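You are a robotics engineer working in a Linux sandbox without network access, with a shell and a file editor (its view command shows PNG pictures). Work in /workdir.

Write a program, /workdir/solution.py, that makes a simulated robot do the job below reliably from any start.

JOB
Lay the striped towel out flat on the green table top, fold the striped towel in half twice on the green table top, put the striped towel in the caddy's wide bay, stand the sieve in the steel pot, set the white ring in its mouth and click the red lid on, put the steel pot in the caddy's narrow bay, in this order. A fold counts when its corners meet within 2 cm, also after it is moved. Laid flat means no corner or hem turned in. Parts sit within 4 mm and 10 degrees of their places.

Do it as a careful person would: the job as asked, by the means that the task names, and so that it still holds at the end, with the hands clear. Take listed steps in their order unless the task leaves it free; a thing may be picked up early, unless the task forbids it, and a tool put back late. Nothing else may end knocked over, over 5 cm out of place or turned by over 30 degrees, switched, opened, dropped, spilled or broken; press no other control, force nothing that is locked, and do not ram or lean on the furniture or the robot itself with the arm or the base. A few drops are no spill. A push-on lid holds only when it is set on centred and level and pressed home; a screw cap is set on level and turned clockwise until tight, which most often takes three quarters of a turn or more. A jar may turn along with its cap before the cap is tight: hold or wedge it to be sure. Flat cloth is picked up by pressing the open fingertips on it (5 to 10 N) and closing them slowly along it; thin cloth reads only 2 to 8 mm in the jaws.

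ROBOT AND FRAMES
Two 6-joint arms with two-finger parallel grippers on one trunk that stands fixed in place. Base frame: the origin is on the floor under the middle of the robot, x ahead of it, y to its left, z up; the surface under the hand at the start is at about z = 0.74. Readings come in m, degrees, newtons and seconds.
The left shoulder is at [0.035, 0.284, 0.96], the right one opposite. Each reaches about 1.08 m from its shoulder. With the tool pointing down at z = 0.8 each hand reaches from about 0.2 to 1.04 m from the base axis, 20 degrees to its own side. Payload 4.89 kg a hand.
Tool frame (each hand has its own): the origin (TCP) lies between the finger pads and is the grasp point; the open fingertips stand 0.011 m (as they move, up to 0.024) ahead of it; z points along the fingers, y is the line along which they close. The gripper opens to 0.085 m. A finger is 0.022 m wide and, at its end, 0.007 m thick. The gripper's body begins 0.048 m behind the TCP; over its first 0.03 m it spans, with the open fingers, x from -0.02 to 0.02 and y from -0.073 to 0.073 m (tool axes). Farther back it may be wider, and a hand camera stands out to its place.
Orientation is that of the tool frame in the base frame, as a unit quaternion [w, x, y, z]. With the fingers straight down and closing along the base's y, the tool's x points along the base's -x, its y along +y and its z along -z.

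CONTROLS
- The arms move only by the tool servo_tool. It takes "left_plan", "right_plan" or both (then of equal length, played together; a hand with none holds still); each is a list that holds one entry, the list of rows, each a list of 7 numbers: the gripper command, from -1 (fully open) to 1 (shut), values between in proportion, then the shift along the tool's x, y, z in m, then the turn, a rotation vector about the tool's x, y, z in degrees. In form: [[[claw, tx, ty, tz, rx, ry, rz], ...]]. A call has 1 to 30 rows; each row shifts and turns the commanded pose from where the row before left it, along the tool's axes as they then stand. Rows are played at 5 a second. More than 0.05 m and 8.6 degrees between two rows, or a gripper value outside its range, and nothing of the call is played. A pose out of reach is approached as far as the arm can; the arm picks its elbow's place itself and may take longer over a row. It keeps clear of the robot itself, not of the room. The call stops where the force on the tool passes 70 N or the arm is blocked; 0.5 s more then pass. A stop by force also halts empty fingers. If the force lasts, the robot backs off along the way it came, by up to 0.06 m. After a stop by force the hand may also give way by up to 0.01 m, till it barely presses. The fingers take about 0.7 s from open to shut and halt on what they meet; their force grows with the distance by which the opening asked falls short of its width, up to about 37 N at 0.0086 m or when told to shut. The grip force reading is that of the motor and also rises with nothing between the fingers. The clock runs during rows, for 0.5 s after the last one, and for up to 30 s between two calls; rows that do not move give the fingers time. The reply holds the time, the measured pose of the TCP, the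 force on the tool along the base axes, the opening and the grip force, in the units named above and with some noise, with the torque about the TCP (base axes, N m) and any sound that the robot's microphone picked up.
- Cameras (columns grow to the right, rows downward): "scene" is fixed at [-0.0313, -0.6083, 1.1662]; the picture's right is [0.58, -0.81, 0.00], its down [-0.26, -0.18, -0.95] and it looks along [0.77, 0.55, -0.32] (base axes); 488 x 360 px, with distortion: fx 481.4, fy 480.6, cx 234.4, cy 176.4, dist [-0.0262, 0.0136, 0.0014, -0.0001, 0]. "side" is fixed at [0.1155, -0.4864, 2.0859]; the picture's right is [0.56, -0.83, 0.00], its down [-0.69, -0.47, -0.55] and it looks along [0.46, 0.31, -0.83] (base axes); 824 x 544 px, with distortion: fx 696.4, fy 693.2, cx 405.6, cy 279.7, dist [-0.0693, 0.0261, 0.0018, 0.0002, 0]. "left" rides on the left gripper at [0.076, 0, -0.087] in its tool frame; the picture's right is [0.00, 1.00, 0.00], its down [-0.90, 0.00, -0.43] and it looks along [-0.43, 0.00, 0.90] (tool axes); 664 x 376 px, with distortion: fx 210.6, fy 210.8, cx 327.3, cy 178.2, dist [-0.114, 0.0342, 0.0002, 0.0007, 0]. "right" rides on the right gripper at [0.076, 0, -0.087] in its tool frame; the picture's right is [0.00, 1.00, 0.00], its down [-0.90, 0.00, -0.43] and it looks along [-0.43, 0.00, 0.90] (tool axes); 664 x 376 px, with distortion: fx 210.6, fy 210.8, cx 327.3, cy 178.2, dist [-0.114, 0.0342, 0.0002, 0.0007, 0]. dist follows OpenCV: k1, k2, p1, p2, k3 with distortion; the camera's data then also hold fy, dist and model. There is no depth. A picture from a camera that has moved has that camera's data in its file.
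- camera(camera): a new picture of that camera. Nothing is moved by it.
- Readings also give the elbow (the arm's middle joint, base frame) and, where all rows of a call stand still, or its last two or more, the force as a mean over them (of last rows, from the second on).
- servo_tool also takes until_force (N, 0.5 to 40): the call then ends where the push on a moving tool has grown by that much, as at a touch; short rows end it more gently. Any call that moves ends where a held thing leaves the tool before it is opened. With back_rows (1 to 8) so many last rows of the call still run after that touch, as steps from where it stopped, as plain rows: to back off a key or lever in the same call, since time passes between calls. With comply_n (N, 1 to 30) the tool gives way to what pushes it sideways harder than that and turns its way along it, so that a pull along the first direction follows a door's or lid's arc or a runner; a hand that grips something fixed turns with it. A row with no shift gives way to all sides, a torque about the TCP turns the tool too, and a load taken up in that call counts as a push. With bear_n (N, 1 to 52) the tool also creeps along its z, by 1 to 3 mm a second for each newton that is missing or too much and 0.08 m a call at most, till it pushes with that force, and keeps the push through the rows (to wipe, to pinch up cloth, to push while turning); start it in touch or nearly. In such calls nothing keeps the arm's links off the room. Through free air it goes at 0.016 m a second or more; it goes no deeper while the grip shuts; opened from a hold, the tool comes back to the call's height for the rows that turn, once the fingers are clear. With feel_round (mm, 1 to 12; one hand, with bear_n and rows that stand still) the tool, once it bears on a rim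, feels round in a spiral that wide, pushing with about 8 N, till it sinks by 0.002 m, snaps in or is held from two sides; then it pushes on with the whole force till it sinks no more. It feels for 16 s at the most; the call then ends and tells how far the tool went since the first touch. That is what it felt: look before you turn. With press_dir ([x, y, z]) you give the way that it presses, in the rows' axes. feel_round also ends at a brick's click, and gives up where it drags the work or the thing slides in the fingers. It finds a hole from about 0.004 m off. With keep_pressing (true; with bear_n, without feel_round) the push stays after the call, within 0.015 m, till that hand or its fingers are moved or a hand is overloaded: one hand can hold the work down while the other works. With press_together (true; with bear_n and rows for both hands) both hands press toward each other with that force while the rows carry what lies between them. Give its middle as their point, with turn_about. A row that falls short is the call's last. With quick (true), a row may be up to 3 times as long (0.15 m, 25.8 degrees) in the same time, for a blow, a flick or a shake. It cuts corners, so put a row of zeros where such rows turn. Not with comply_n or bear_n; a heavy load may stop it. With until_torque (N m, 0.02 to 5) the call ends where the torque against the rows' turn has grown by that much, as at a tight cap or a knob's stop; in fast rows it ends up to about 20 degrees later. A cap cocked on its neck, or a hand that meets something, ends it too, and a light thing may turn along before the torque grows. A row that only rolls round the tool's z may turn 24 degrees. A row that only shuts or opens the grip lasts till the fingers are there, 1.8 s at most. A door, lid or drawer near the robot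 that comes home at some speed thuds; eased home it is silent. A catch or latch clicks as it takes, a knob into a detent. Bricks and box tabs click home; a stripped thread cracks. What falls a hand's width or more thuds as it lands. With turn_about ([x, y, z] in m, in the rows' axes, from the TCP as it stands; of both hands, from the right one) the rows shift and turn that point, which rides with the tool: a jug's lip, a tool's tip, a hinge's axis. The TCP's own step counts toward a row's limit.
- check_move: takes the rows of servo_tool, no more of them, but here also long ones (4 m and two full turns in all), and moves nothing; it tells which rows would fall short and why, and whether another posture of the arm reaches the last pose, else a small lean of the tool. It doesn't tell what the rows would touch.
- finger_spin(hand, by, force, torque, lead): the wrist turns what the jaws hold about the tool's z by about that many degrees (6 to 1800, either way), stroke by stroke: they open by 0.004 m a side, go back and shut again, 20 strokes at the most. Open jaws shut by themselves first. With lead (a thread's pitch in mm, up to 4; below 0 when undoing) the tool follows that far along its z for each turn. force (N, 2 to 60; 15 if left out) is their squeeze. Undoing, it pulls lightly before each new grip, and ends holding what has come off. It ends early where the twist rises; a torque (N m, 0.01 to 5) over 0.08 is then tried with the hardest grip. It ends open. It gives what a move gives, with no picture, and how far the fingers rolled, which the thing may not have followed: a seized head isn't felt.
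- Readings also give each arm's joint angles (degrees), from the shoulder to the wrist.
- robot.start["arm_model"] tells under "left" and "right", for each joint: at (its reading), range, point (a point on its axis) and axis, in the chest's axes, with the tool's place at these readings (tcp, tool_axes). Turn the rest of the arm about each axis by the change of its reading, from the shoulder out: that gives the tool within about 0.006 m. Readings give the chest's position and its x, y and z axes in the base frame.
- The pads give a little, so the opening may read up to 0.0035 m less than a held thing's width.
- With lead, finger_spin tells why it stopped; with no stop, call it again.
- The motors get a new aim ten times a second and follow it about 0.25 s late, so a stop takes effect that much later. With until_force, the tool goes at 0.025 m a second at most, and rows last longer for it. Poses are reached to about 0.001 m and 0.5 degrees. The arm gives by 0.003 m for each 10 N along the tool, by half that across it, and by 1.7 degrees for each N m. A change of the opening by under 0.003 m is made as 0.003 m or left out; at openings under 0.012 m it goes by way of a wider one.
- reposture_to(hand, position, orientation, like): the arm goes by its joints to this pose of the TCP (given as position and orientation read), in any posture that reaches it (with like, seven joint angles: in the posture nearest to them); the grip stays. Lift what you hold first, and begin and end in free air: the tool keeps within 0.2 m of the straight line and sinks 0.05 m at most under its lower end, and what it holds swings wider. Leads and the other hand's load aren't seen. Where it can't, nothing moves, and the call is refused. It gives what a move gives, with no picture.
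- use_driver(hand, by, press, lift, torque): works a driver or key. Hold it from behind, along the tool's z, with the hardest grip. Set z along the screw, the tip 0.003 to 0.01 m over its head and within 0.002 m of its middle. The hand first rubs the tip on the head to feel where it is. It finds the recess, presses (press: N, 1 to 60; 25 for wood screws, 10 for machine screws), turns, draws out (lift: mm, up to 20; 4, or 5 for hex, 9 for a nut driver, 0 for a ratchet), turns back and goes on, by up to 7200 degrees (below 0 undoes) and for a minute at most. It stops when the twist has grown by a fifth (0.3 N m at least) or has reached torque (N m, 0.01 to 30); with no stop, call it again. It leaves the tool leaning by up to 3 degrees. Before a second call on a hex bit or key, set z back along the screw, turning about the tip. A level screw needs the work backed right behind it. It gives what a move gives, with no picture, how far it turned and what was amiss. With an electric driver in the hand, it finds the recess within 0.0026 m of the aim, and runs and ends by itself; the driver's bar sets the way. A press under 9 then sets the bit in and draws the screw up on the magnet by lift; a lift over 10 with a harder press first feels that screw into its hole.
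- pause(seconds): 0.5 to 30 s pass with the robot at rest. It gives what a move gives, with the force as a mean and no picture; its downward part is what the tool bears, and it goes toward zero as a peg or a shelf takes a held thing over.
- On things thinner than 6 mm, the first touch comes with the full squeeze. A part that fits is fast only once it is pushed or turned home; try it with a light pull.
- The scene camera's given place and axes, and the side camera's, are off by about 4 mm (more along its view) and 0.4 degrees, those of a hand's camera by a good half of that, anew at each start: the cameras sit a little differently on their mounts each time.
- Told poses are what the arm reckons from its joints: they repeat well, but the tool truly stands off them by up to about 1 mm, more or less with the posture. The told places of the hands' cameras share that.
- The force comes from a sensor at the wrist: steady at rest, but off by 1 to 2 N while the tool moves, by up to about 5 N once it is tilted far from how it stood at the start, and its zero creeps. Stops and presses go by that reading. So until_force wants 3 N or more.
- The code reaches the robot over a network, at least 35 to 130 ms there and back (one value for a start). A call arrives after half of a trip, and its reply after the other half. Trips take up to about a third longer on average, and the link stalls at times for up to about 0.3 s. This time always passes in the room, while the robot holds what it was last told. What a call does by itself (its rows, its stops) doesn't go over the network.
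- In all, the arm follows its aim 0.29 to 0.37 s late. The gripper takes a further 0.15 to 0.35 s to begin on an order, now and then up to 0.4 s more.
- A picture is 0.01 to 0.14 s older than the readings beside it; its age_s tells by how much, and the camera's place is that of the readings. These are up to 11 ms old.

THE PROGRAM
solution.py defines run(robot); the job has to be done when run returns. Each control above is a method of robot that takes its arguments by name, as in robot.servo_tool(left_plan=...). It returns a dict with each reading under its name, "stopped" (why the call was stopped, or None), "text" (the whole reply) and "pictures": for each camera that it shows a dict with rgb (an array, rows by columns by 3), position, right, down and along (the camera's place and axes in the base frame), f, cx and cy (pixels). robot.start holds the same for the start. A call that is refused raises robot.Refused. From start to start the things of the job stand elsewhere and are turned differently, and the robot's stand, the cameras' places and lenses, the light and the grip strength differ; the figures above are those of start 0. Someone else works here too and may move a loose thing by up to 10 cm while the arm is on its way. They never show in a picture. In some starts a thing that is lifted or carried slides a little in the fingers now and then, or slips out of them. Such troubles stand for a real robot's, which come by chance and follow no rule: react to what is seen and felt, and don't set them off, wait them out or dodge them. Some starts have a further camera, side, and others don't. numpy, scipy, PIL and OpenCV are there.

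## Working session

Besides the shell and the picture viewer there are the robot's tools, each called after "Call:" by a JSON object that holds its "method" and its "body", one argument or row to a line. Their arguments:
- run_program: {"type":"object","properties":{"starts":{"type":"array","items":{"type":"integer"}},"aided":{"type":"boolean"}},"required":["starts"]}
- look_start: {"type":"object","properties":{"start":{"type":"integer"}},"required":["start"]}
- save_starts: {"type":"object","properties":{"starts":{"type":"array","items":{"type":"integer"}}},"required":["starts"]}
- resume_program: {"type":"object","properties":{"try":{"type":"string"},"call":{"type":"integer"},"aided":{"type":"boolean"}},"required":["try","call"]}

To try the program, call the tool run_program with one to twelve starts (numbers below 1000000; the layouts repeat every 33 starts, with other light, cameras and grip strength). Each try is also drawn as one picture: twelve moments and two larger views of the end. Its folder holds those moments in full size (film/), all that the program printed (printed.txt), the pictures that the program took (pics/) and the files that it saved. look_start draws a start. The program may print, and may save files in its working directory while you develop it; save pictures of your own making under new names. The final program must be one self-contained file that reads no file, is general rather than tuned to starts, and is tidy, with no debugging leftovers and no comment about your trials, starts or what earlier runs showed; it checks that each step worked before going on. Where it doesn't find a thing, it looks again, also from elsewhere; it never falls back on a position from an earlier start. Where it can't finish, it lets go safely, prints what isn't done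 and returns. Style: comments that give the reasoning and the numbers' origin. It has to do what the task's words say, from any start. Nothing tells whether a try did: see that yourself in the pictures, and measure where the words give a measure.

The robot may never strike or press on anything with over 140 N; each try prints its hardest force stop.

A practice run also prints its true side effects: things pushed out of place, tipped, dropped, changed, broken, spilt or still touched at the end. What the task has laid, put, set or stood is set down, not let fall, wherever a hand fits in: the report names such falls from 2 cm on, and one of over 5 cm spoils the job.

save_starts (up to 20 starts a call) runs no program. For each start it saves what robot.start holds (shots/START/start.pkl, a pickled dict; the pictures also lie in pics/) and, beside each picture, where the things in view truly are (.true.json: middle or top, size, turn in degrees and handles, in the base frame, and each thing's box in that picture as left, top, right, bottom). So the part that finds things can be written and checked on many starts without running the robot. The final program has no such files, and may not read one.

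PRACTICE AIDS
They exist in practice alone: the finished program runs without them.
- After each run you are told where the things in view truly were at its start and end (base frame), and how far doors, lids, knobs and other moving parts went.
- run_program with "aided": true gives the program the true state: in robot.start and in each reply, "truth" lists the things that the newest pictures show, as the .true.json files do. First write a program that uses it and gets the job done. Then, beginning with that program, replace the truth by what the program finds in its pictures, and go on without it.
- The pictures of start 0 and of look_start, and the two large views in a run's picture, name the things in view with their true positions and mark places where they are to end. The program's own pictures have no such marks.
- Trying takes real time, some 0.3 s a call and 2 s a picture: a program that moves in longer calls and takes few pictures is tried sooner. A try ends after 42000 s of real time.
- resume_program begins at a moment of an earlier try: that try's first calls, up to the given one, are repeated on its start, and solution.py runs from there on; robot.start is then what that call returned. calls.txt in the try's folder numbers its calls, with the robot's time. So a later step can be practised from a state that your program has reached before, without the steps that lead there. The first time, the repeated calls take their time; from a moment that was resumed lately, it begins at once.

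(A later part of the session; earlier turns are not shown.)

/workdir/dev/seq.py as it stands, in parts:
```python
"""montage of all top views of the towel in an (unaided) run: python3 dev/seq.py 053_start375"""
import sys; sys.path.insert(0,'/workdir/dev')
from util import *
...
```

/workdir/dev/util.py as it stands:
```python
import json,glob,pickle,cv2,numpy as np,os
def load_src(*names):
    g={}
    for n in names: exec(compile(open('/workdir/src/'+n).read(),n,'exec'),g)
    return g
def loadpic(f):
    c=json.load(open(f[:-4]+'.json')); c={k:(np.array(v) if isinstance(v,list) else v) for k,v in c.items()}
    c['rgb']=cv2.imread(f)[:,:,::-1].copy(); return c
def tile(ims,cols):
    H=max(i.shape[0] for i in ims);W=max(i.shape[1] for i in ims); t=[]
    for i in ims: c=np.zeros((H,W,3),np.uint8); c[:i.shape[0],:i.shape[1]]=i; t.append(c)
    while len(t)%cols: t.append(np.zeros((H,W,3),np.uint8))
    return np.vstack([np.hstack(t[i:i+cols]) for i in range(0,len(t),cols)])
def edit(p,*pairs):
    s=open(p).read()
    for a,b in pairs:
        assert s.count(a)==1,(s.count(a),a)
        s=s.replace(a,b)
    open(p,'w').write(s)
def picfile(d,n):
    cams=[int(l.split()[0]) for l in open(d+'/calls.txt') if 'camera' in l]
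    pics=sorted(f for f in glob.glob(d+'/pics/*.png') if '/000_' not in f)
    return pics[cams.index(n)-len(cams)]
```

View /workdir/runs/055_start391/film.png

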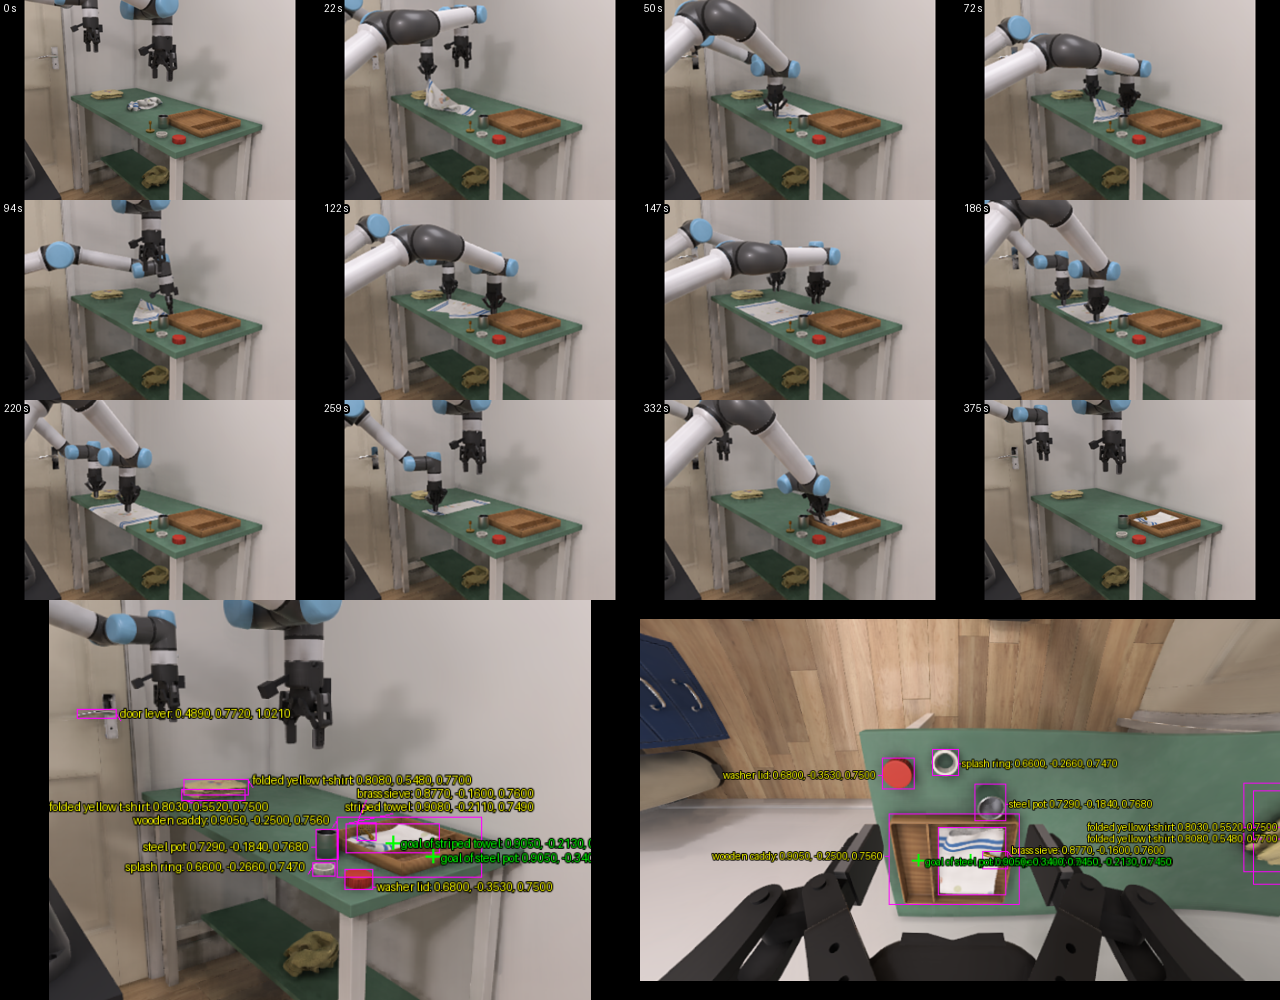

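```bash
cd /workdir && cat src/e_parts_see.py | sed -n 1,112p; cat src/f_parts.py
```

```text
# ----------------------------------------------------------------------------------------------
# Seeing the round parts and the caddy
# ----------------------------------------------------------------------------------------------

class Part:
    """A round part. `face` is the height of the circle that outlines it from above, `width` what
    the jaws close on, and `bite` how far the fingertips go down past its top."""

    def __init__(self, name, radius, face, height, width, bite):
        self.name, self.radius, self.face = name, radius, face
        self.height, self.width, self.bite = height, width, bite


# Measured on the parts. The sieve is held by its knob; the ring by its 8 mm flange alone, so that
# the fingertips stay over the pot's rim.
SIEVE = Part("sieve", 0.019, 0.006, 0.049, 0.012, 0.007)
RING = Part("ring", 0.024, 0.014, 0.014, 0.048, 0.0065)
LID = Part("lid", 0.027, 0.021, 0.021, 0.054, 0.015)
POT = Part("pot", 0.024, 0.056, 0.056, 0.048, 0.025)

# The caddy's outer size, rim and floor heights, and its divider and bays as offsets from its middle.
CADDY_SIZE, CADDY_RIM, CADDY_FLOOR = 0.26, 0.032, 0.005
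DIVIDER, NARROW_BAY, WIDE_BAY = 0.0525, 0.09, -0.037
WIDE_BAY_SIZE = (0.248, 0.174)

# The right hand works no further left than this, well away from the parked left one.
RIGHT_HANDS_SIDE = 0.15


def around(xy, half):
    return xy[0] - half, xy[0] + half, xy[1] - half, xy[1] + half


def band_share(view, layer, inner, outer):
    """For every place, the share of the band between two radii round it that lies on the layer."""
    n = int(view.px(outer)) + 1
    r = np.hypot(*np.mgrid[-n:n + 1, -n:n + 1]) * view.cell
    kernel = ((r >= inner) & (r <= outer)).astype(np.float32)
    share = cv2.filter2D(layer.astype(np.float32), -1, kernel / kernel.sum(), borderType=cv2.BORDER_CONSTANT)
    return np.clip(share, 0, 1)


def spot(picture, part, foot=TABLE_Z):
    """Where a part with its foot at that height is, to about 2 mm, or None.

    It is a disc of its own size and colour. The ring is light and has a hole. The pot has a grey rim
    round whatever it mirrors. Glare may bleach the sieve's disc, but some brass always shows.
    """
    view = Map(picture, foot + part.face, around(picture["position"], 0.33), 0.0015)
    grey = view.seen & (view.green > -0.9) & (view.green < 0.55) & (np.abs(view.warm) < 0.33)
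    other = view.seen & ~view.table & ~view.red
    colour = {SIEVE: other, POT: other, LID: view.seen & view.red, RING: grey & (view.light > -0.1)}[part]
    r = part.radius

    def share(layer, inner, outer, enough=1.0):
        return np.minimum(1, band_share(view, layer, inner, outer) / enough)

    score = share(colour, r - 0.0045, r - 0.0015) * share(~(grey if part is POT else colour), r + 0.002, r + 0.007)
    score *= share(~colour, 0, 0.45 * r, 0.3) if part is RING else share(colour, 0, 0.45 * r) ** 3
    if part is POT:
        score *= share(grey, r - 0.003, r - 0.001)
    if part is SIEVE:
        score *= share(view.brass, 0, 0.03, 0.03)
    if part is not LID:
        score *= share(view.table, r + 0.002, r + 0.012, 0.6)
    best = np.unravel_index(score.argmax(), score.shape)
    return view.place(best) if score[best] > 0.5 else None


def centre(picture, part, xy, foot=TABLE_Z):
    """The middle of the part's outline to about 0.2 mm, in a picture from right above it.

    Along each ray the edge is where the colour has gone half the way from the part's to the table's.
    The mix of channels is about zero for any grey, so that highlights on metal don't move the edge.
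    """
    mix = cv2.GaussianBlur(picture["rgb"].astype(np.float32), (0, 0), 0.5) @ np.float32(
        [1, -0.9, 0] if part is SIEVE else [0.5, -1, 0.5])
    rays = np.array([heading(a) for a in range(0, 360, 4)])
    radii = part.radius + np.linspace(-0.003, 0.004, 36)
    for _ in range(3):
        points = np.dstack([xy + rays[:, None] * radii[:, None], np.full((len(rays), len(radii)), foot + part.face)])
        profile = cv2.remap(mix, np.nan_to_num(project(picture, points)).astype(np.float32), None, cv2.INTER_LINEAR)
        inside, outside = profile[:, :5].mean(1), profile[:, -6:].mean(1)
        step = np.maximum(inside - outside, 1e-3)
        edge = radii[0] + np.clip((profile - outside[:, None]) / step[:, None], 0, 1).mean(1) * np.ptp(radii)
        # Rays that end on the floor or on a neighbour have less contrast, and are left out.
        good = step > 0.5 * np.median(step)
        model = np.column_stack([rays, np.ones(len(rays))])
        for _ in range(3):
            fit = np.linalg.lstsq(model[good], edge[good], rcond=None)[0]
            miss = np.abs(model @ fit - edge)
            good &= miss <= 3 * np.median(miss[good]) + 1e-4
        xy = xy + fit[:2]
    log('centre', part.name, xy, fit[2], good.mean(), miss[good].std())  #DBG
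    return xy


def fallen_sieve(picture):
    """The top of the disc of a sieve that lies on its side, and the way from there to its knob; or None.
    Lying, it is a brass T whose foot is some 3.5 cm from its middle; standing, it has a radius of 2 cm."""
    view = Map(picture, TABLE_Z + SIEVE.radius, around(picture["position"], 0.25), 0.001)
    for blob in blobs(grow(shrink(view.brass & view.seen, 2), 2), 0.0003 / view.cell ** 2):
        middle = view.xy[blob].mean(0)
        out = np.linalg.norm(view.xy[blob] - middle, axis=1)
        log('fallen?', middle, blob.sum(), out.max())  #DBG
        if 0.024 < out.max() < 0.045:
            way = unit(view.xy[blob][out > out.max() - 0.003].mean(0) - middle)
            return middle - 0.009 * way, way
    return None


class Caddy:
# ----------------------------------------------------------------------------------------------
# Putting the pot together, with the right hand
# ----------------------------------------------------------------------------------------------

EYE_HEIGHT = 0.18       # of the camera over what it measures; the held sieve then clears the pot by 3 cm

# Where each part's foot is once it is in place, over the pot's own foot: the sieve on the pot's floor,
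# the ring with its skirt in the mouth, the lid over the ring.
SEAT = {SIEVE: 0.004, RING: 0.05, LID: 0.047}


class PotJob:
    def __init__(self, arms):
        self.arms = arms
        self.bias = np.zeros(2)         # the camera's error, along the tool's x and y
        self.seen_at = {}
        self.caddy = None
        self.top = POT                  # the uppermost part of the pot as far as it is built
        self.picture = self.load = None
        self.offset = self.sunk = 0.0
        self.snapped = False

    def go(self, *way, **options):
        whole = self.arms.move({"right": list(way)}, **options)
        self.snapped |= any(word in self.arms.heard() for word in ("snap", "click"))
        return whole

    def yaw(self):
        return 45 + wrap(bearing(self.arms.aim["right"][1][:, 1]) - 135)

    def foot(self, part):
        return TABLE_Z + (SEAT.get(part, 0) if part is self.top else 0)

    # ---- looking

    def look_down(self, xy, z, yaw, opening=None):
        """A picture with the camera right over xy at height z."""
        p, axes = carry_pose("right", (xy[0], min(xy[1], RIGHT_HANDS_SIDE), z) - hand_axes(yaw) @ EYE, yaw)
        now = self.arms.aim["right"][0]
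        clear = min(p[2], TABLE_Z + 0.14)
        rise = [To(at(now, clear)), To()] if now[2] < clear - 0.01 else []
        self.go(*rise, To(p, axes, opening), To(), quick=not self.load)
        self.picture = self.arms.picture("right")
        return self.picture

    def find_caddy(self):
        """The caddy, seen from just inside its near wall: from there its outline is its rim alone."""
        guesses = [self.caddy] if self.caddy else [Caddy(self.arms.robot.start["pictures"][h]) for h in HANDS[::-1]]
        places = [c.centre for c in guesses if c.found] + [(0.85, y) for y in (-0.25, 0.0)]
        for xy in places:
            for z in (1.12, 1.15):
                caddy = Caddy(self.look_down(np.array(xy) - [0.1, 0], z, 0, OPEN))
                if not caddy.found:
                    break
                self.caddy = caddy
                if caddy.whole and dist(caddy.centre, self.picture["position"][:2]) < 0.18:
                    return caddy
                xy = caddy.centre
        raise Trouble("the caddy wasn't found")

    def locate(self, part, yaw=None):
        """The part's middle, measured from right above it; it is searched for if it isn't where it was."""
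        foot, yaw = self.foot(part), np.clip(self.yaw(), -90, 90) if yaw is None else yaw
        lookouts = [(0.68, -0.22), (0.7, -0.02), (0.66, -0.35), (0.8, -0.2), (0.78, 0.15)]
        xy = self.seen_at.get(part)
        for _ in range(12):
            if xy is not None:
                picture = self.look_down(xy, foot + part.face + EYE_HEIGHT, yaw)
            elif lookouts:
                picture = self.look_down(lookouts.pop(0), TABLE_Z + 0.32, 0)
            else:
                break
            aimed, xy = xy, spot(picture, part, foot)
            # At the end of its reach the hand leans, and that takes the camera up to 3 cm off its aim.
            if (aimed is not None and xy is not None and dist(xy, aimed) < 0.012
                    and dist(xy, picture["position"][:2]) < 0.04):
                self.seen_at[part] = centre(picture, part, xy, foot) - hand_axes(yaw)[:2, :2] @ self.bias
                dbg_part(part, self.seen_at[part])  #DBG
                return self.seen_at[part]
            fallen = fallen_sieve(picture) if part is SIEVE and xy is None else None
            if fallen:
                xy = self.stand_up(fallen[0])
            elif aimed is None:
                for other in (SIEVE, RING, LID, POT):
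                    place = spot(picture, other, self.foot(other))
                    self.seen_at[other] = self.seen_at.get(other) if place is None else place
        raise Trouble(f"the {part.name} wasn't found standing on the table")

    def calibrate(self):
        """The camera sits some 2 mm off its stated place. That error turns with the hand, so half the
        difference between two opposite looks at the pot gives it."""
        for _ in range(3):
            places = [self.locate(POT, yaw) for yaw in (-90, 90)]
            if dist(*places) < 0.016:
                self.bias = hand_axes(90)[:2, :2].T @ (places[1] - places[0]) / 2
                self.seen_at[POT] = np.mean(places, 0)
                log('bias', self.bias)  #DBG
                return
        raise Trouble("the pot didn't stay where it was seen")

    def clear_yaw(self, xy):
        """The closing line that keeps the fingers' links (6.5 cm to each side) clear of the neighbours."""
        things = [(p, 0) for p in self.caddy.rim()]
        for other in (SIEVE, RING, LID, POT):
            place = spot(self.picture, other, self.foot(other))
            if place is not None and dist(place, xy) > 0.03:
                things.append((place, other.radius))

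        def room(yaw):
            line = xy + np.outer(np.linspace(-0.055, 0.055, 12), heading(yaw + 90))
            gap = min(np.linalg.norm(line - p, axis=1).min() - r for p, r in things)
            return min(gap, 0.035) - 2e-5 * abs(yaw - self.yaw())

        return max(range(-90, 91, 10), key=room)

    # ---- handling

    def grip_height(self, part, foot):
        return foot + part.height - part.bite + tip_length(part.width)

    def height(self):
        return self.arms.pose("right")[0][2]

    def holds(self, part):
        """The pads give, so the opening reads up to 3.5 mm under the width."""
        return -0.005 < self.arms.width("right") - part.width < 0.002

    def home_in(self, xy, z):
        """Takes out what the rows' rounding has left; the arm doesn't answer to less than 0.6 mm."""
        miss = at(xy, z) - self.arms.pose("right")[0]
        if np.abs(miss[:2]).max() > 0.0006:
            self.go(To(self.arms.aim["right"][0] + 0.8 * miss))

    def lower(self, z):
        """Goes straight down to z or to the first touch; True if there was no touch."""
        return self.go(To(self.arms.aim["right"][0] + (z - self.height()) * UP), until_force=4)

    def release(self, part):
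        self.load = None
        # Inside the pot's 43 mm mouth the fingers have room to open by 5 mm.
        self.go(To(opening=part.width + (0.005 if part is SIEVE else 0.012)))
        self.go(To(at(self.arms.aim["right"][0], max(self.height() + 0.03, TABLE_Z + 0.11)), rows=3))

    def pick(self, part):
        xy = self.locate(part)
        axes, z = hand_axes(self.clear_yaw(xy)), self.grip_height(part, self.foot(part))
        above = z + part.bite + 0.007
        self.go(To(at(xy, max(z + 0.06, TABLE_Z + 0.11)), axes, part.width + 0.016), To(at(xy, above), rows=2), To())
        self.home_in(xy, above)
        if self.lower(z):
            self.go(To(opening=part.width + 0.003), To(opening=0), To())
            if self.holds(part):
                # The jaws centre the part along their closing line; across it, it stays where it was.
                p, axes = self.arms.pose("right")
                self.load, self.offset = part, (xy - p[:2]) @ axes[:2, 0]
                self.sunk = z - p[2]
                return True
        self.release(part)
        return False

    def stand_up(self, xy):
        """Takes the fallen sieve by the faces of its disc, which stands 36 mm high and so over most of
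        what it may have rolled against, and stands it where the towel lay. Gives where it is then."""
        fallen = fallen_sieve(self.look_down(xy, TABLE_Z + EYE_HEIGHT, 0))
        if not fallen:
            return None
        xy, way = fallen
        side, z = -1 if way[1] > 0 else 1, TABLE_Z + 0.027 + tip_length(SIEVE.face)
        self.go(To(at(xy, z + 0.08), hand_axes(bearing(way) + 90 * side), 0.024), To(at(xy, z + 0.04)), To())
        if self.lower(z):
            self.go(To(opening=0.01), To(opening=0), To())
        if abs(self.arms.width("right") - SIEVE.face) > 0.003:
            self.release(SIEVE)
            return xy
        # Leant by 52 degrees, the lower finger still has room under the disc, and the sieve is 38
        # degrees off upright; it rights itself from up to about 60.
        place = np.array([self.caddy.centre[0] - 0.18, RIGHT_HANDS_SIDE - 0.04])
        p, axes = hem_pose("right", place, 0.035, 52, AHEAD, side)
        self.go(To(at(xy, z + 0.07)), To(at(place, z + 0.07), hand_axes(90 * side)), To(p, axes), To())
        self.lower(self.height() - 0.025)
        self.go(To(opening=0.016), To(), To(self.arms.aim["right"][0] - 0.04 * axes[:, 2], rows=6))
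        return place

    def put_back(self, part):
        """Stands the held part where it was taken from."""
        xy, z = self.seen_at[part], self.grip_height(part, self.foot(part))
        self.go(To(at(self.arms.aim["right"][0], TABLE_Z + 0.15)), To(at(xy, TABLE_Z + 0.15)), To(at(xy, z + 0.02)))
        self.lower(z - 0.015)
        self.release(part)

    def let_go(self):
        if self.load:
            self.put_back(self.load)

    def set_on(self, part):
        """Lowers the held part onto the pot; True if it has gone down to its seat."""
        xy = self.locate(self.top)
        if not self.holds(part):
            return False
        xy = xy - self.offset * self.arms.aim["right"][1][:2, 0]
        seat = self.grip_height(part, TABLE_Z + SEAT[part]) - self.sunk
        above = self.grip_height(part, self.foot(self.top) + self.top.height + 0.005)
        self.go(To(at(xy, above + 0.015)), To(at(xy, above), rows=2), To())
        self.home_in(xy, above)
        if part is SIEVE:
            # The fingers thicken 7 mm above their tips and would jam in the mouth, so they stop 4 mm
            # inside it, and the sieve settles the last 6 mm by itself.
            self.lower(seat + 0.006)
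            log('gap', part.name, self.height() - seat)  #DBG
            return self.holds(part) and self.height() - seat < 0.01
        if self.lower(seat - 0.006):
            # Nothing was in the way, so the pot isn't there any more.
            return False
        log('gap', part.name, self.height() - seat)  #DBG
        # The play is under half a millimetre, so the way in is mostly found by feel; the lid has to
        # find it twice, over the ring and over the pot's rim.
        for _ in range(3):
            if self.holds(part) and 0.004 < self.height() - seat < 0.02:
                self.go(To(rows=5), bear_n=8, feel_round=3)
                log('gap felt', part.name, self.height() - seat)  #DBG
        return self.holds(part) and self.height() - seat < 0.004

    def press(self, newtons):
        """Bears down, then takes back the arm's give of 0.3 mm for each newton."""
        self.go(To(rows=6), bear_n=newtons)
        self.go(To(self.arms.aim["right"][0] + 0.0003 * newtons * UP))

    def touch_top(self, opening, newtons):
        """Presses the fingertips on the uppermost part; gives how far it stands over its seat."""
        xy = self.seen_at[self.top]
        z = self.foot(self.top) + self.top.height + tip_length(opening)
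        self.go(To(at(xy, z + 0.04), opening=opening), To(rows=4), To(at(xy, z + 0.012)))
        self.lower(z - 0.004)
        self.press(newtons)
        proud = self.height() - z
        log('proud', self.top.name, proud)  #DBG
        self.go(To(at(xy, z + 0.04)))
        return proud

    def seated(self, part, under):
        """Whether the part is in its place: by a look at the pot, and for ring and lid by a push."""
        if part is SIEVE:
            xy = self.locate(POT)
            knob = Map(self.picture, TABLE_Z + SEAT[SIEVE] + SIEVE.height, around(xy, 0.006), 0.0005)
            log('knob', (knob.warm > 0.27).mean())  #DBG
            return (knob.warm > 0.27).mean() > 0.3
        foot = TABLE_Z + SEAT[part]
        xy = spot(self.look_down(self.seen_at[under], foot + part.face + EYE_HEIGHT, self.yaw()), part, foot)
        if xy is None:
            return False
        self.top, self.seen_at[part] = part, xy
        self.locate(part)
        if part is RING:
            # Opened by 32 mm, the fingertips stand on its flange.
            return self.touch_top(0.032, 8) < 0.002
        return self.snapped or self.touch_top(0, 50) < 0.002

    def fit(self, part, under):
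        """Takes a part to its seat on the part under it."""
        for _ in range(6):
            if self.load is not part and not self.pick(part):
                continue
            self.top, self.snapped = under, False
            down = self.set_on(part)
            if down and part is LID:
                # It begins to slide in the jaws at about 30 N; more is given with the fingertips.
                self.press(22)
            if not down and self.holds(part):
                self.put_back(part)
                continue
            # One that has slipped out of the fingers may have come down on the pot, too.
            self.release(part)
            if self.seated(part, under):
                return
        raise Trouble(f"the {part.name} isn't seated")

    def assemble(self):
        self.find_caddy()
        self.calibrate()
        for part, under in ((SIEVE, POT), (RING, POT), (LID, RING)):
            self.fit(part, under)
            dbg_parts(self.arms)  #DBG

    def stow(self):
        """Lifts the pot by its lid, which also tries the lid, and stands it in the narrow bay."""
        foot = TABLE_Z + CADDY_FLOOR + SEAT[LID]
        for _ in range(4):
            caddy = self.find_caddy()
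            if not self.pick(LID):
                continue
            floor = self.grip_height(LID, foot) - self.sunk
            xy, clear = caddy.narrow_bay - hand_axes(0)[:2, :2] @ self.bias, floor + CADDY_RIM + 0.01
            self.go(To(at(self.arms.aim["right"][0], clear), rows=3), To(at(xy, clear), rows=8), To())
            if not self.holds(LID):
                self.release(LID)
                continue
            if self.lower(floor - 0.006):
                # Nothing has met the floor, so the lid has come off by itself.
                self.seen_at[RING] = self.seen_at[LID]
                self.fit(LID, RING)
                continue
            log('floor', self.height() - floor)  #DBG
            if self.height() > floor + 0.012:
                self.put_back(LID)
                continue
            self.release(LID)
            place = spot(self.look_down(xy, foot + LID.face + EYE_HEIGHT, self.yaw()), LID, foot)
            dbg_parts(self.arms)  #DBG
            if place is not None and abs((place - xy) @ caddy.narrow_side) < 0.015:
                return
        raise Trouble("the pot isn't in the narrow bay")
```

```bash
cd /workdir && cat > /tmp/l391.py <<'E'
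import sys; sys.path.insert(0,'/workdir/dev')
from util import *
d='runs/055_start391'
ims=[]
for l in open(d+'/calls.txt'):
    if 'camera' not in l: continue
    c,t=int(l.split()[0]),float(l.split()[1])
    if t<336: continue
    f=picfile(d,c); p=loadpic(f)
    print(c,t,f[-13:],p['position'].round(3))
    im=p['rgb'][:,100:564,::-1].copy(); cv2.putText(im,f'{c} {t}',(3,14),0,0.5,(0,0,255),1); ims.append(im)
cv2.imwrite('/tmp/a.png',tile(ims[:12],4))
E
python3 /tmp/l391.py
```

```text
165 337.8 199_right.png [ 0.803 -0.252  1.115]
167 339.1 201_right.png [ 0.802 -0.253  1.115]
169 340.6 203_right.png [ 0.681 -0.22   1.056]
171 342.9 205_right.png [ 0.726 -0.187  0.973]
173 346.0 207_right.png [ 0.727 -0.182  0.972]
175 347.5 209_right.png [ 0.65  -0.193  0.922]
180 355.9 215_right.png [ 0.729 -0.184  0.972]
184 359.9 219_right.png [ 0.728 -0.184  0.975]
186 361.4 221_right.png [ 0.652 -0.192  0.926]
188 363.5 223_right.png [ 0.679 -0.22   1.059]
190 365.6 225_right.png [ 0.699 -0.02   1.059]
192 367.7 227_right.png [ 0.659 -0.35   1.058]
194 369.8 230_right.png [ 0.799 -0.199  1.059]
196 371.9 232_right.png [0.754 0.133 1.027]
```

View /tmp/a.png

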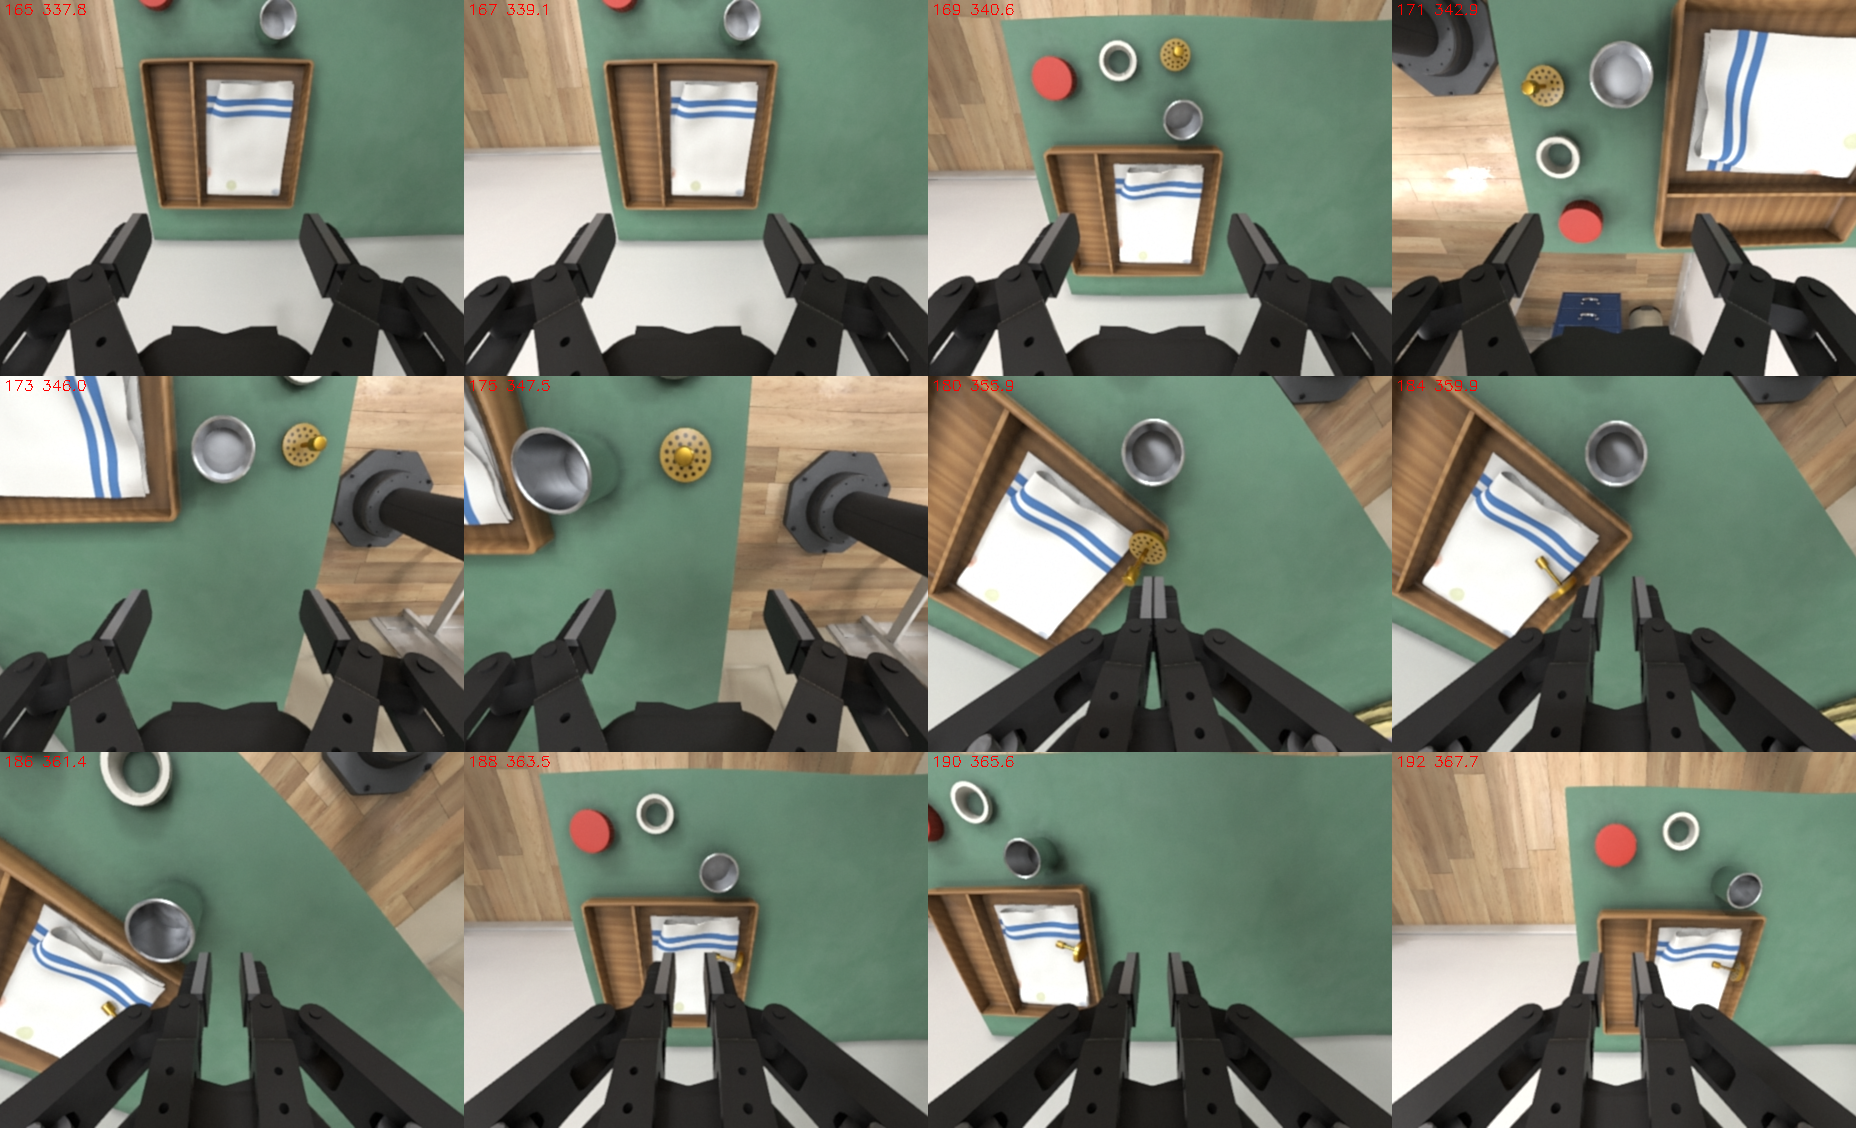

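```bash
cd /workdir && mkdir -p dev/keep/391 && cp runs/055_start391/pics/{199,201,203,205,207,209,215,219,221,223,225,227,230,232}_right.* dev/keep/391/ && cat > /tmp/f391.py <<'E'
import sys; sys.path.insert(0,'/workdir/dev')
from util import *
g=load_src('a_geom.py','b_move.py','c_see.py','d_towel.py','e_parts_see.py'); g['log']=print; g['VAR']={}
ims=[]
for n in (219,221,223,225,227,230):
    p=loadpic(f'dev/keep/391/{n}_right.png'); print(n,g['fallen_sieve'](p))
    v=g['Map'](p,0.769,(0.76,1.0,-0.3,-0.06),0.001)
    m=np.zeros_like(v.rgb); m[v.brass]=(0,255,255); m[~v.seen]=(80,0,0)
    ims.append(np.vstack([v.rgb[:,:,::-1],m]))
cv2.imwrite('/tmp/a.png',cv2.resize(tile(ims,6),None,fx=1.25,fy=1.25))
E
python3 /tmp/f391.py; ls runs/052_start354; grep -il "left the tool\|held thing\|slip" runs/*/log.txt | wc -l; grep -ih "held thing\|slip" runs/*/log.txt | cut -c1-200 | head -5; sed -n 160,275p solution.py
```

```text
fallen? [ 0.88206032 -0.13827732] 441 0.019564108885065695
219 None
221 None
fallen? [ 0.88313462 -0.13695783] 543 0.02273138307604769
223 None
225 None
227 None
fallen? [ 0.88029541 -0.13866376] 436 0.019368371416758807
230 None
c044.png
c064.png
c076.png
c077.png
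c096.png
c106.png
c127.png
calls.txt
film.png
log.txt
printed.txt
solution.py
v002.png
v011.png
v020.png
v030.png
v040.png
v060.png
v086.png
v092.png
v094.png
v112.png
v120.png
v143.png
38
[28] t=60.9 +1.8 11 rows  | l [0.8894, 0.4066, 0.9124] e=[-93.4, 32.1, -142.6] F=[-0.4, 0.1, -0.7] w=0.0 | r [0.7674, 0.1282, 0.9119] e=[-215.4, 64.7, -143.1] F=[0.1, 0.2, -0.5] w=0.0016 !! stopped in
[29] t=64.5 +3.6 18 rows  | l [0.7602, 0.3749, 0.8481] e=[102.4, 0.4, 80.1] F=[0.0, -0.1, 0.0] w=0.0 | r [0.7599, 0.0641, 0.8476] e=[102.1, 0.6, 79.6] F=[0.3, -0.2, 0.7] w=0.0 !! stopped in row 15 (ri
[23] t=48.9 +1.3 10 rows  | l [0.9029, 0.3475, 0.8574] e=[-77.7, 31.6, -197.6] F=[0.4, 0.1, -0.4] w=0.0023 | r [0.7528, 0.089, 0.8569] e=[-227.8, 70.9, -198.1] F=[0.1, 0.2, -0.5] w=0.0 !! stopped in r
[28] t=65.8 +3.5 14 rows  | l [0.6583, 0.3406, 0.7674] e=[-0.9, 0.0, -0.6] F=[1.0, -0.1, 0.3] w=0.0023 | r [0.6592, -0.0015, 0.7662] e=[-0.0, -0.9, -1.8] F=[0.7, 0.3, 0.5] w=0.0 !! stopped in row 14 (
[34] t=78.5 +1.7 10 rows  | l [0.8798, 0.3013, 0.9287] e=[-148.1, -25.9, -126.3] F=[0.3, 0.1, -0.3] w=0.0007 | r [0.9249, -0.0198, 0.9281] e=[-103.0, -22.6, -126.9] F=[0.8, 0.5, -0.1] w=0.0 !! stopped
    u = x * k + 2 * p1 * x * y + p2 * (r2 + 2 * x * x)
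    v = y * k + p1 * (r2 + 2 * y * y) + 2 * p2 * x * y
    return np.stack([picture["cx"] + picture["f"] * u, picture["cy"] + picture["fy"] * v], -1)


# ----------------------------------------------------------------------------------------------
# Moving
# ----------------------------------------------------------------------------------------------

class To:
    """A waypoint. What is left out stays as it is; `rows` is the least time, in fifths of a second."""

    def __init__(self, p=None, axes=None, opening=None, rows=1):
        self.p, self.axes, self.opening, self.rows = p, axes, opening, rows


class Arms:
    """Turns waypoints in the base frame into servo_tool's rows and keeps the latest readings."""

    def __init__(self, robot):
        self.robot, self.reply = robot, robot.start
        self.aim = {}
        self.aim_at_readings()
        self.opening = {h: min(OPEN, self.width(h)) for h in HANDS}

    def aim_at_readings(self):
        self.aim.update({h: self.pose(h) for h in HANDS})

    def pose(self, hand):
        w, x, y, z = self.reply[hand + "_orientation"]
        return np.array(self.reply[hand + "_position"]), Rotation.from_quat([x, y, z, w]).as_matrix()

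    def width(self, hand):
        return self.reply[hand + "_gripper_width"]

    def force(self, hand):
        return np.array(self.reply.get(hand + "_mean force", self.reply[hand + "_ft_force"]))

    def heard(self):
        return " ".join(line for line in self.reply["text"].splitlines() if line.startswith("heard"))

    def picture(self, camera):
        reply = self.robot.camera(camera=camera)
        return reply["pictures"][camera]

    def pause(self, seconds=0.5):
        self.reply = self.robot.pause(seconds=seconds)

    def rows(self, ways, quick):
        """The rows for {hand: [To, ...]}, with the hands' legs in step; the aims go along with them.

        Tilt and yaw are blended apart, which keeps the wrist off its stop, and wherever a pose on the
        way would be out of reach the hand leans until it isn't.
        """
        # A little under servo_tool's limits of 0.05 m and 8.6 degrees a row; quick rows may be longer.
        step, swing = (0.09, 20.0) if quick else (0.045, 8.3)
        rows = {h: [] for h in ways}

        def play(goals):
            spins = {h: Rotation.from_matrix(self.aim[h][1].T @ g[1]).as_rotvec(degrees=True) for h, g in goals.items()}
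            count = max(1, int(np.ceil(max(dist(s, 0) for s in spins.values()) / swing)))
            for hand, (p, axes, opening) in goals.items():
                shift, now = (p - self.aim[hand][0]) / count, self.aim[hand][1]
                for width in np.linspace(self.opening[hand], opening, count + 1)[1:]:
                    claw = np.clip(1 - 2 * width / OPEN, -1, 1)
                    rows[hand].append([float(v) for v in (claw, *(now.T @ shift), *(spins[hand] / count))])
                    now = now @ Rotation.from_rotvec(spins[hand] / count, degrees=True).as_matrix()
                self.aim[hand], self.opening[hand] = (p, axes), opening

        for i in range(max(map(len, ways.values()))):
            legs, count = {}, 1
            for hand, way in ways.items():
                to = way[i] if i < len(way) else To()
                start = (*self.aim[hand], self.opening[hand])
                end = [old if new is None else np.asarray(new, float)
                       for old, new in zip(start, (to.p, to.axes, to.opening))]
                legs[hand] = [np.hstack([p, *tilt_and_yaw(hand, p, axes), width]) for p, axes, width in (start, end)]
                change = legs[hand][1] - legs[hand][0]
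                twist = np.hypot(np.degrees(dist(change[3:6], 0)), change[6])
                count = max(count, to.rows, int(np.ceil(max(dist(change[:3], 0) / step, 1.1 * twist / swing))))
            for part in np.linspace(0, 1, count + 1)[1:]:
                goals = {}
                for hand, (start, end) in legs.items():
                    x = start + part * (end - start)
                    axes = Rotation.from_rotvec(x[3:6]).as_matrix() @ hand_axes(x[6])
                    goals[hand] = x[:3], within_reach(hand, x[:3], axes, spare=0.006), x[7]
                play(goals)
        return rows

    def move(self, ways, **options):
        """Plays {hand: [To, ...]}. True if nothing cut the move short."""
        rows = self.rows(ways, options.get("quick"))
        whole = True
        for first in range(0, len(next(iter(rows.values()))), 30):
            plans = {h + "_plan": [r[first:first + 30]] for h, r in rows.items()}
            self.reply = self.robot.servo_tool(**plans, **options)
            if self.reply["stopped"] or "out of reach" in self.reply["text"]:
                whole = False
                break
        for hand in ways:
            # Rows go on from the robot's last aim, not from the reading, so the aim is only taken
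            # from the reading where the two have parted by more than the arm's lag.
            p, axes = self.pose(hand)
            off = dist(p, self.aim[hand][0])
            twist = np.degrees(Rotation.from_matrix(axes.T @ self.aim[hand][1]).magnitude())
            if "bear_n" in options:
                self.aim[hand] = p + 0.0003 * options["bear_n"] * axes[:, 2], self.aim[hand][1]
            elif not whole or off > 0.008 or twist > 3:
                self.aim[hand] = p, axes
                whole = False
        return whole


# ----------------------------------------------------------------------------------------------
# Seeing the table: a hand camera's picture is redrawn as a map of a level plane.
# ----------------------------------------------------------------------------------------------
```

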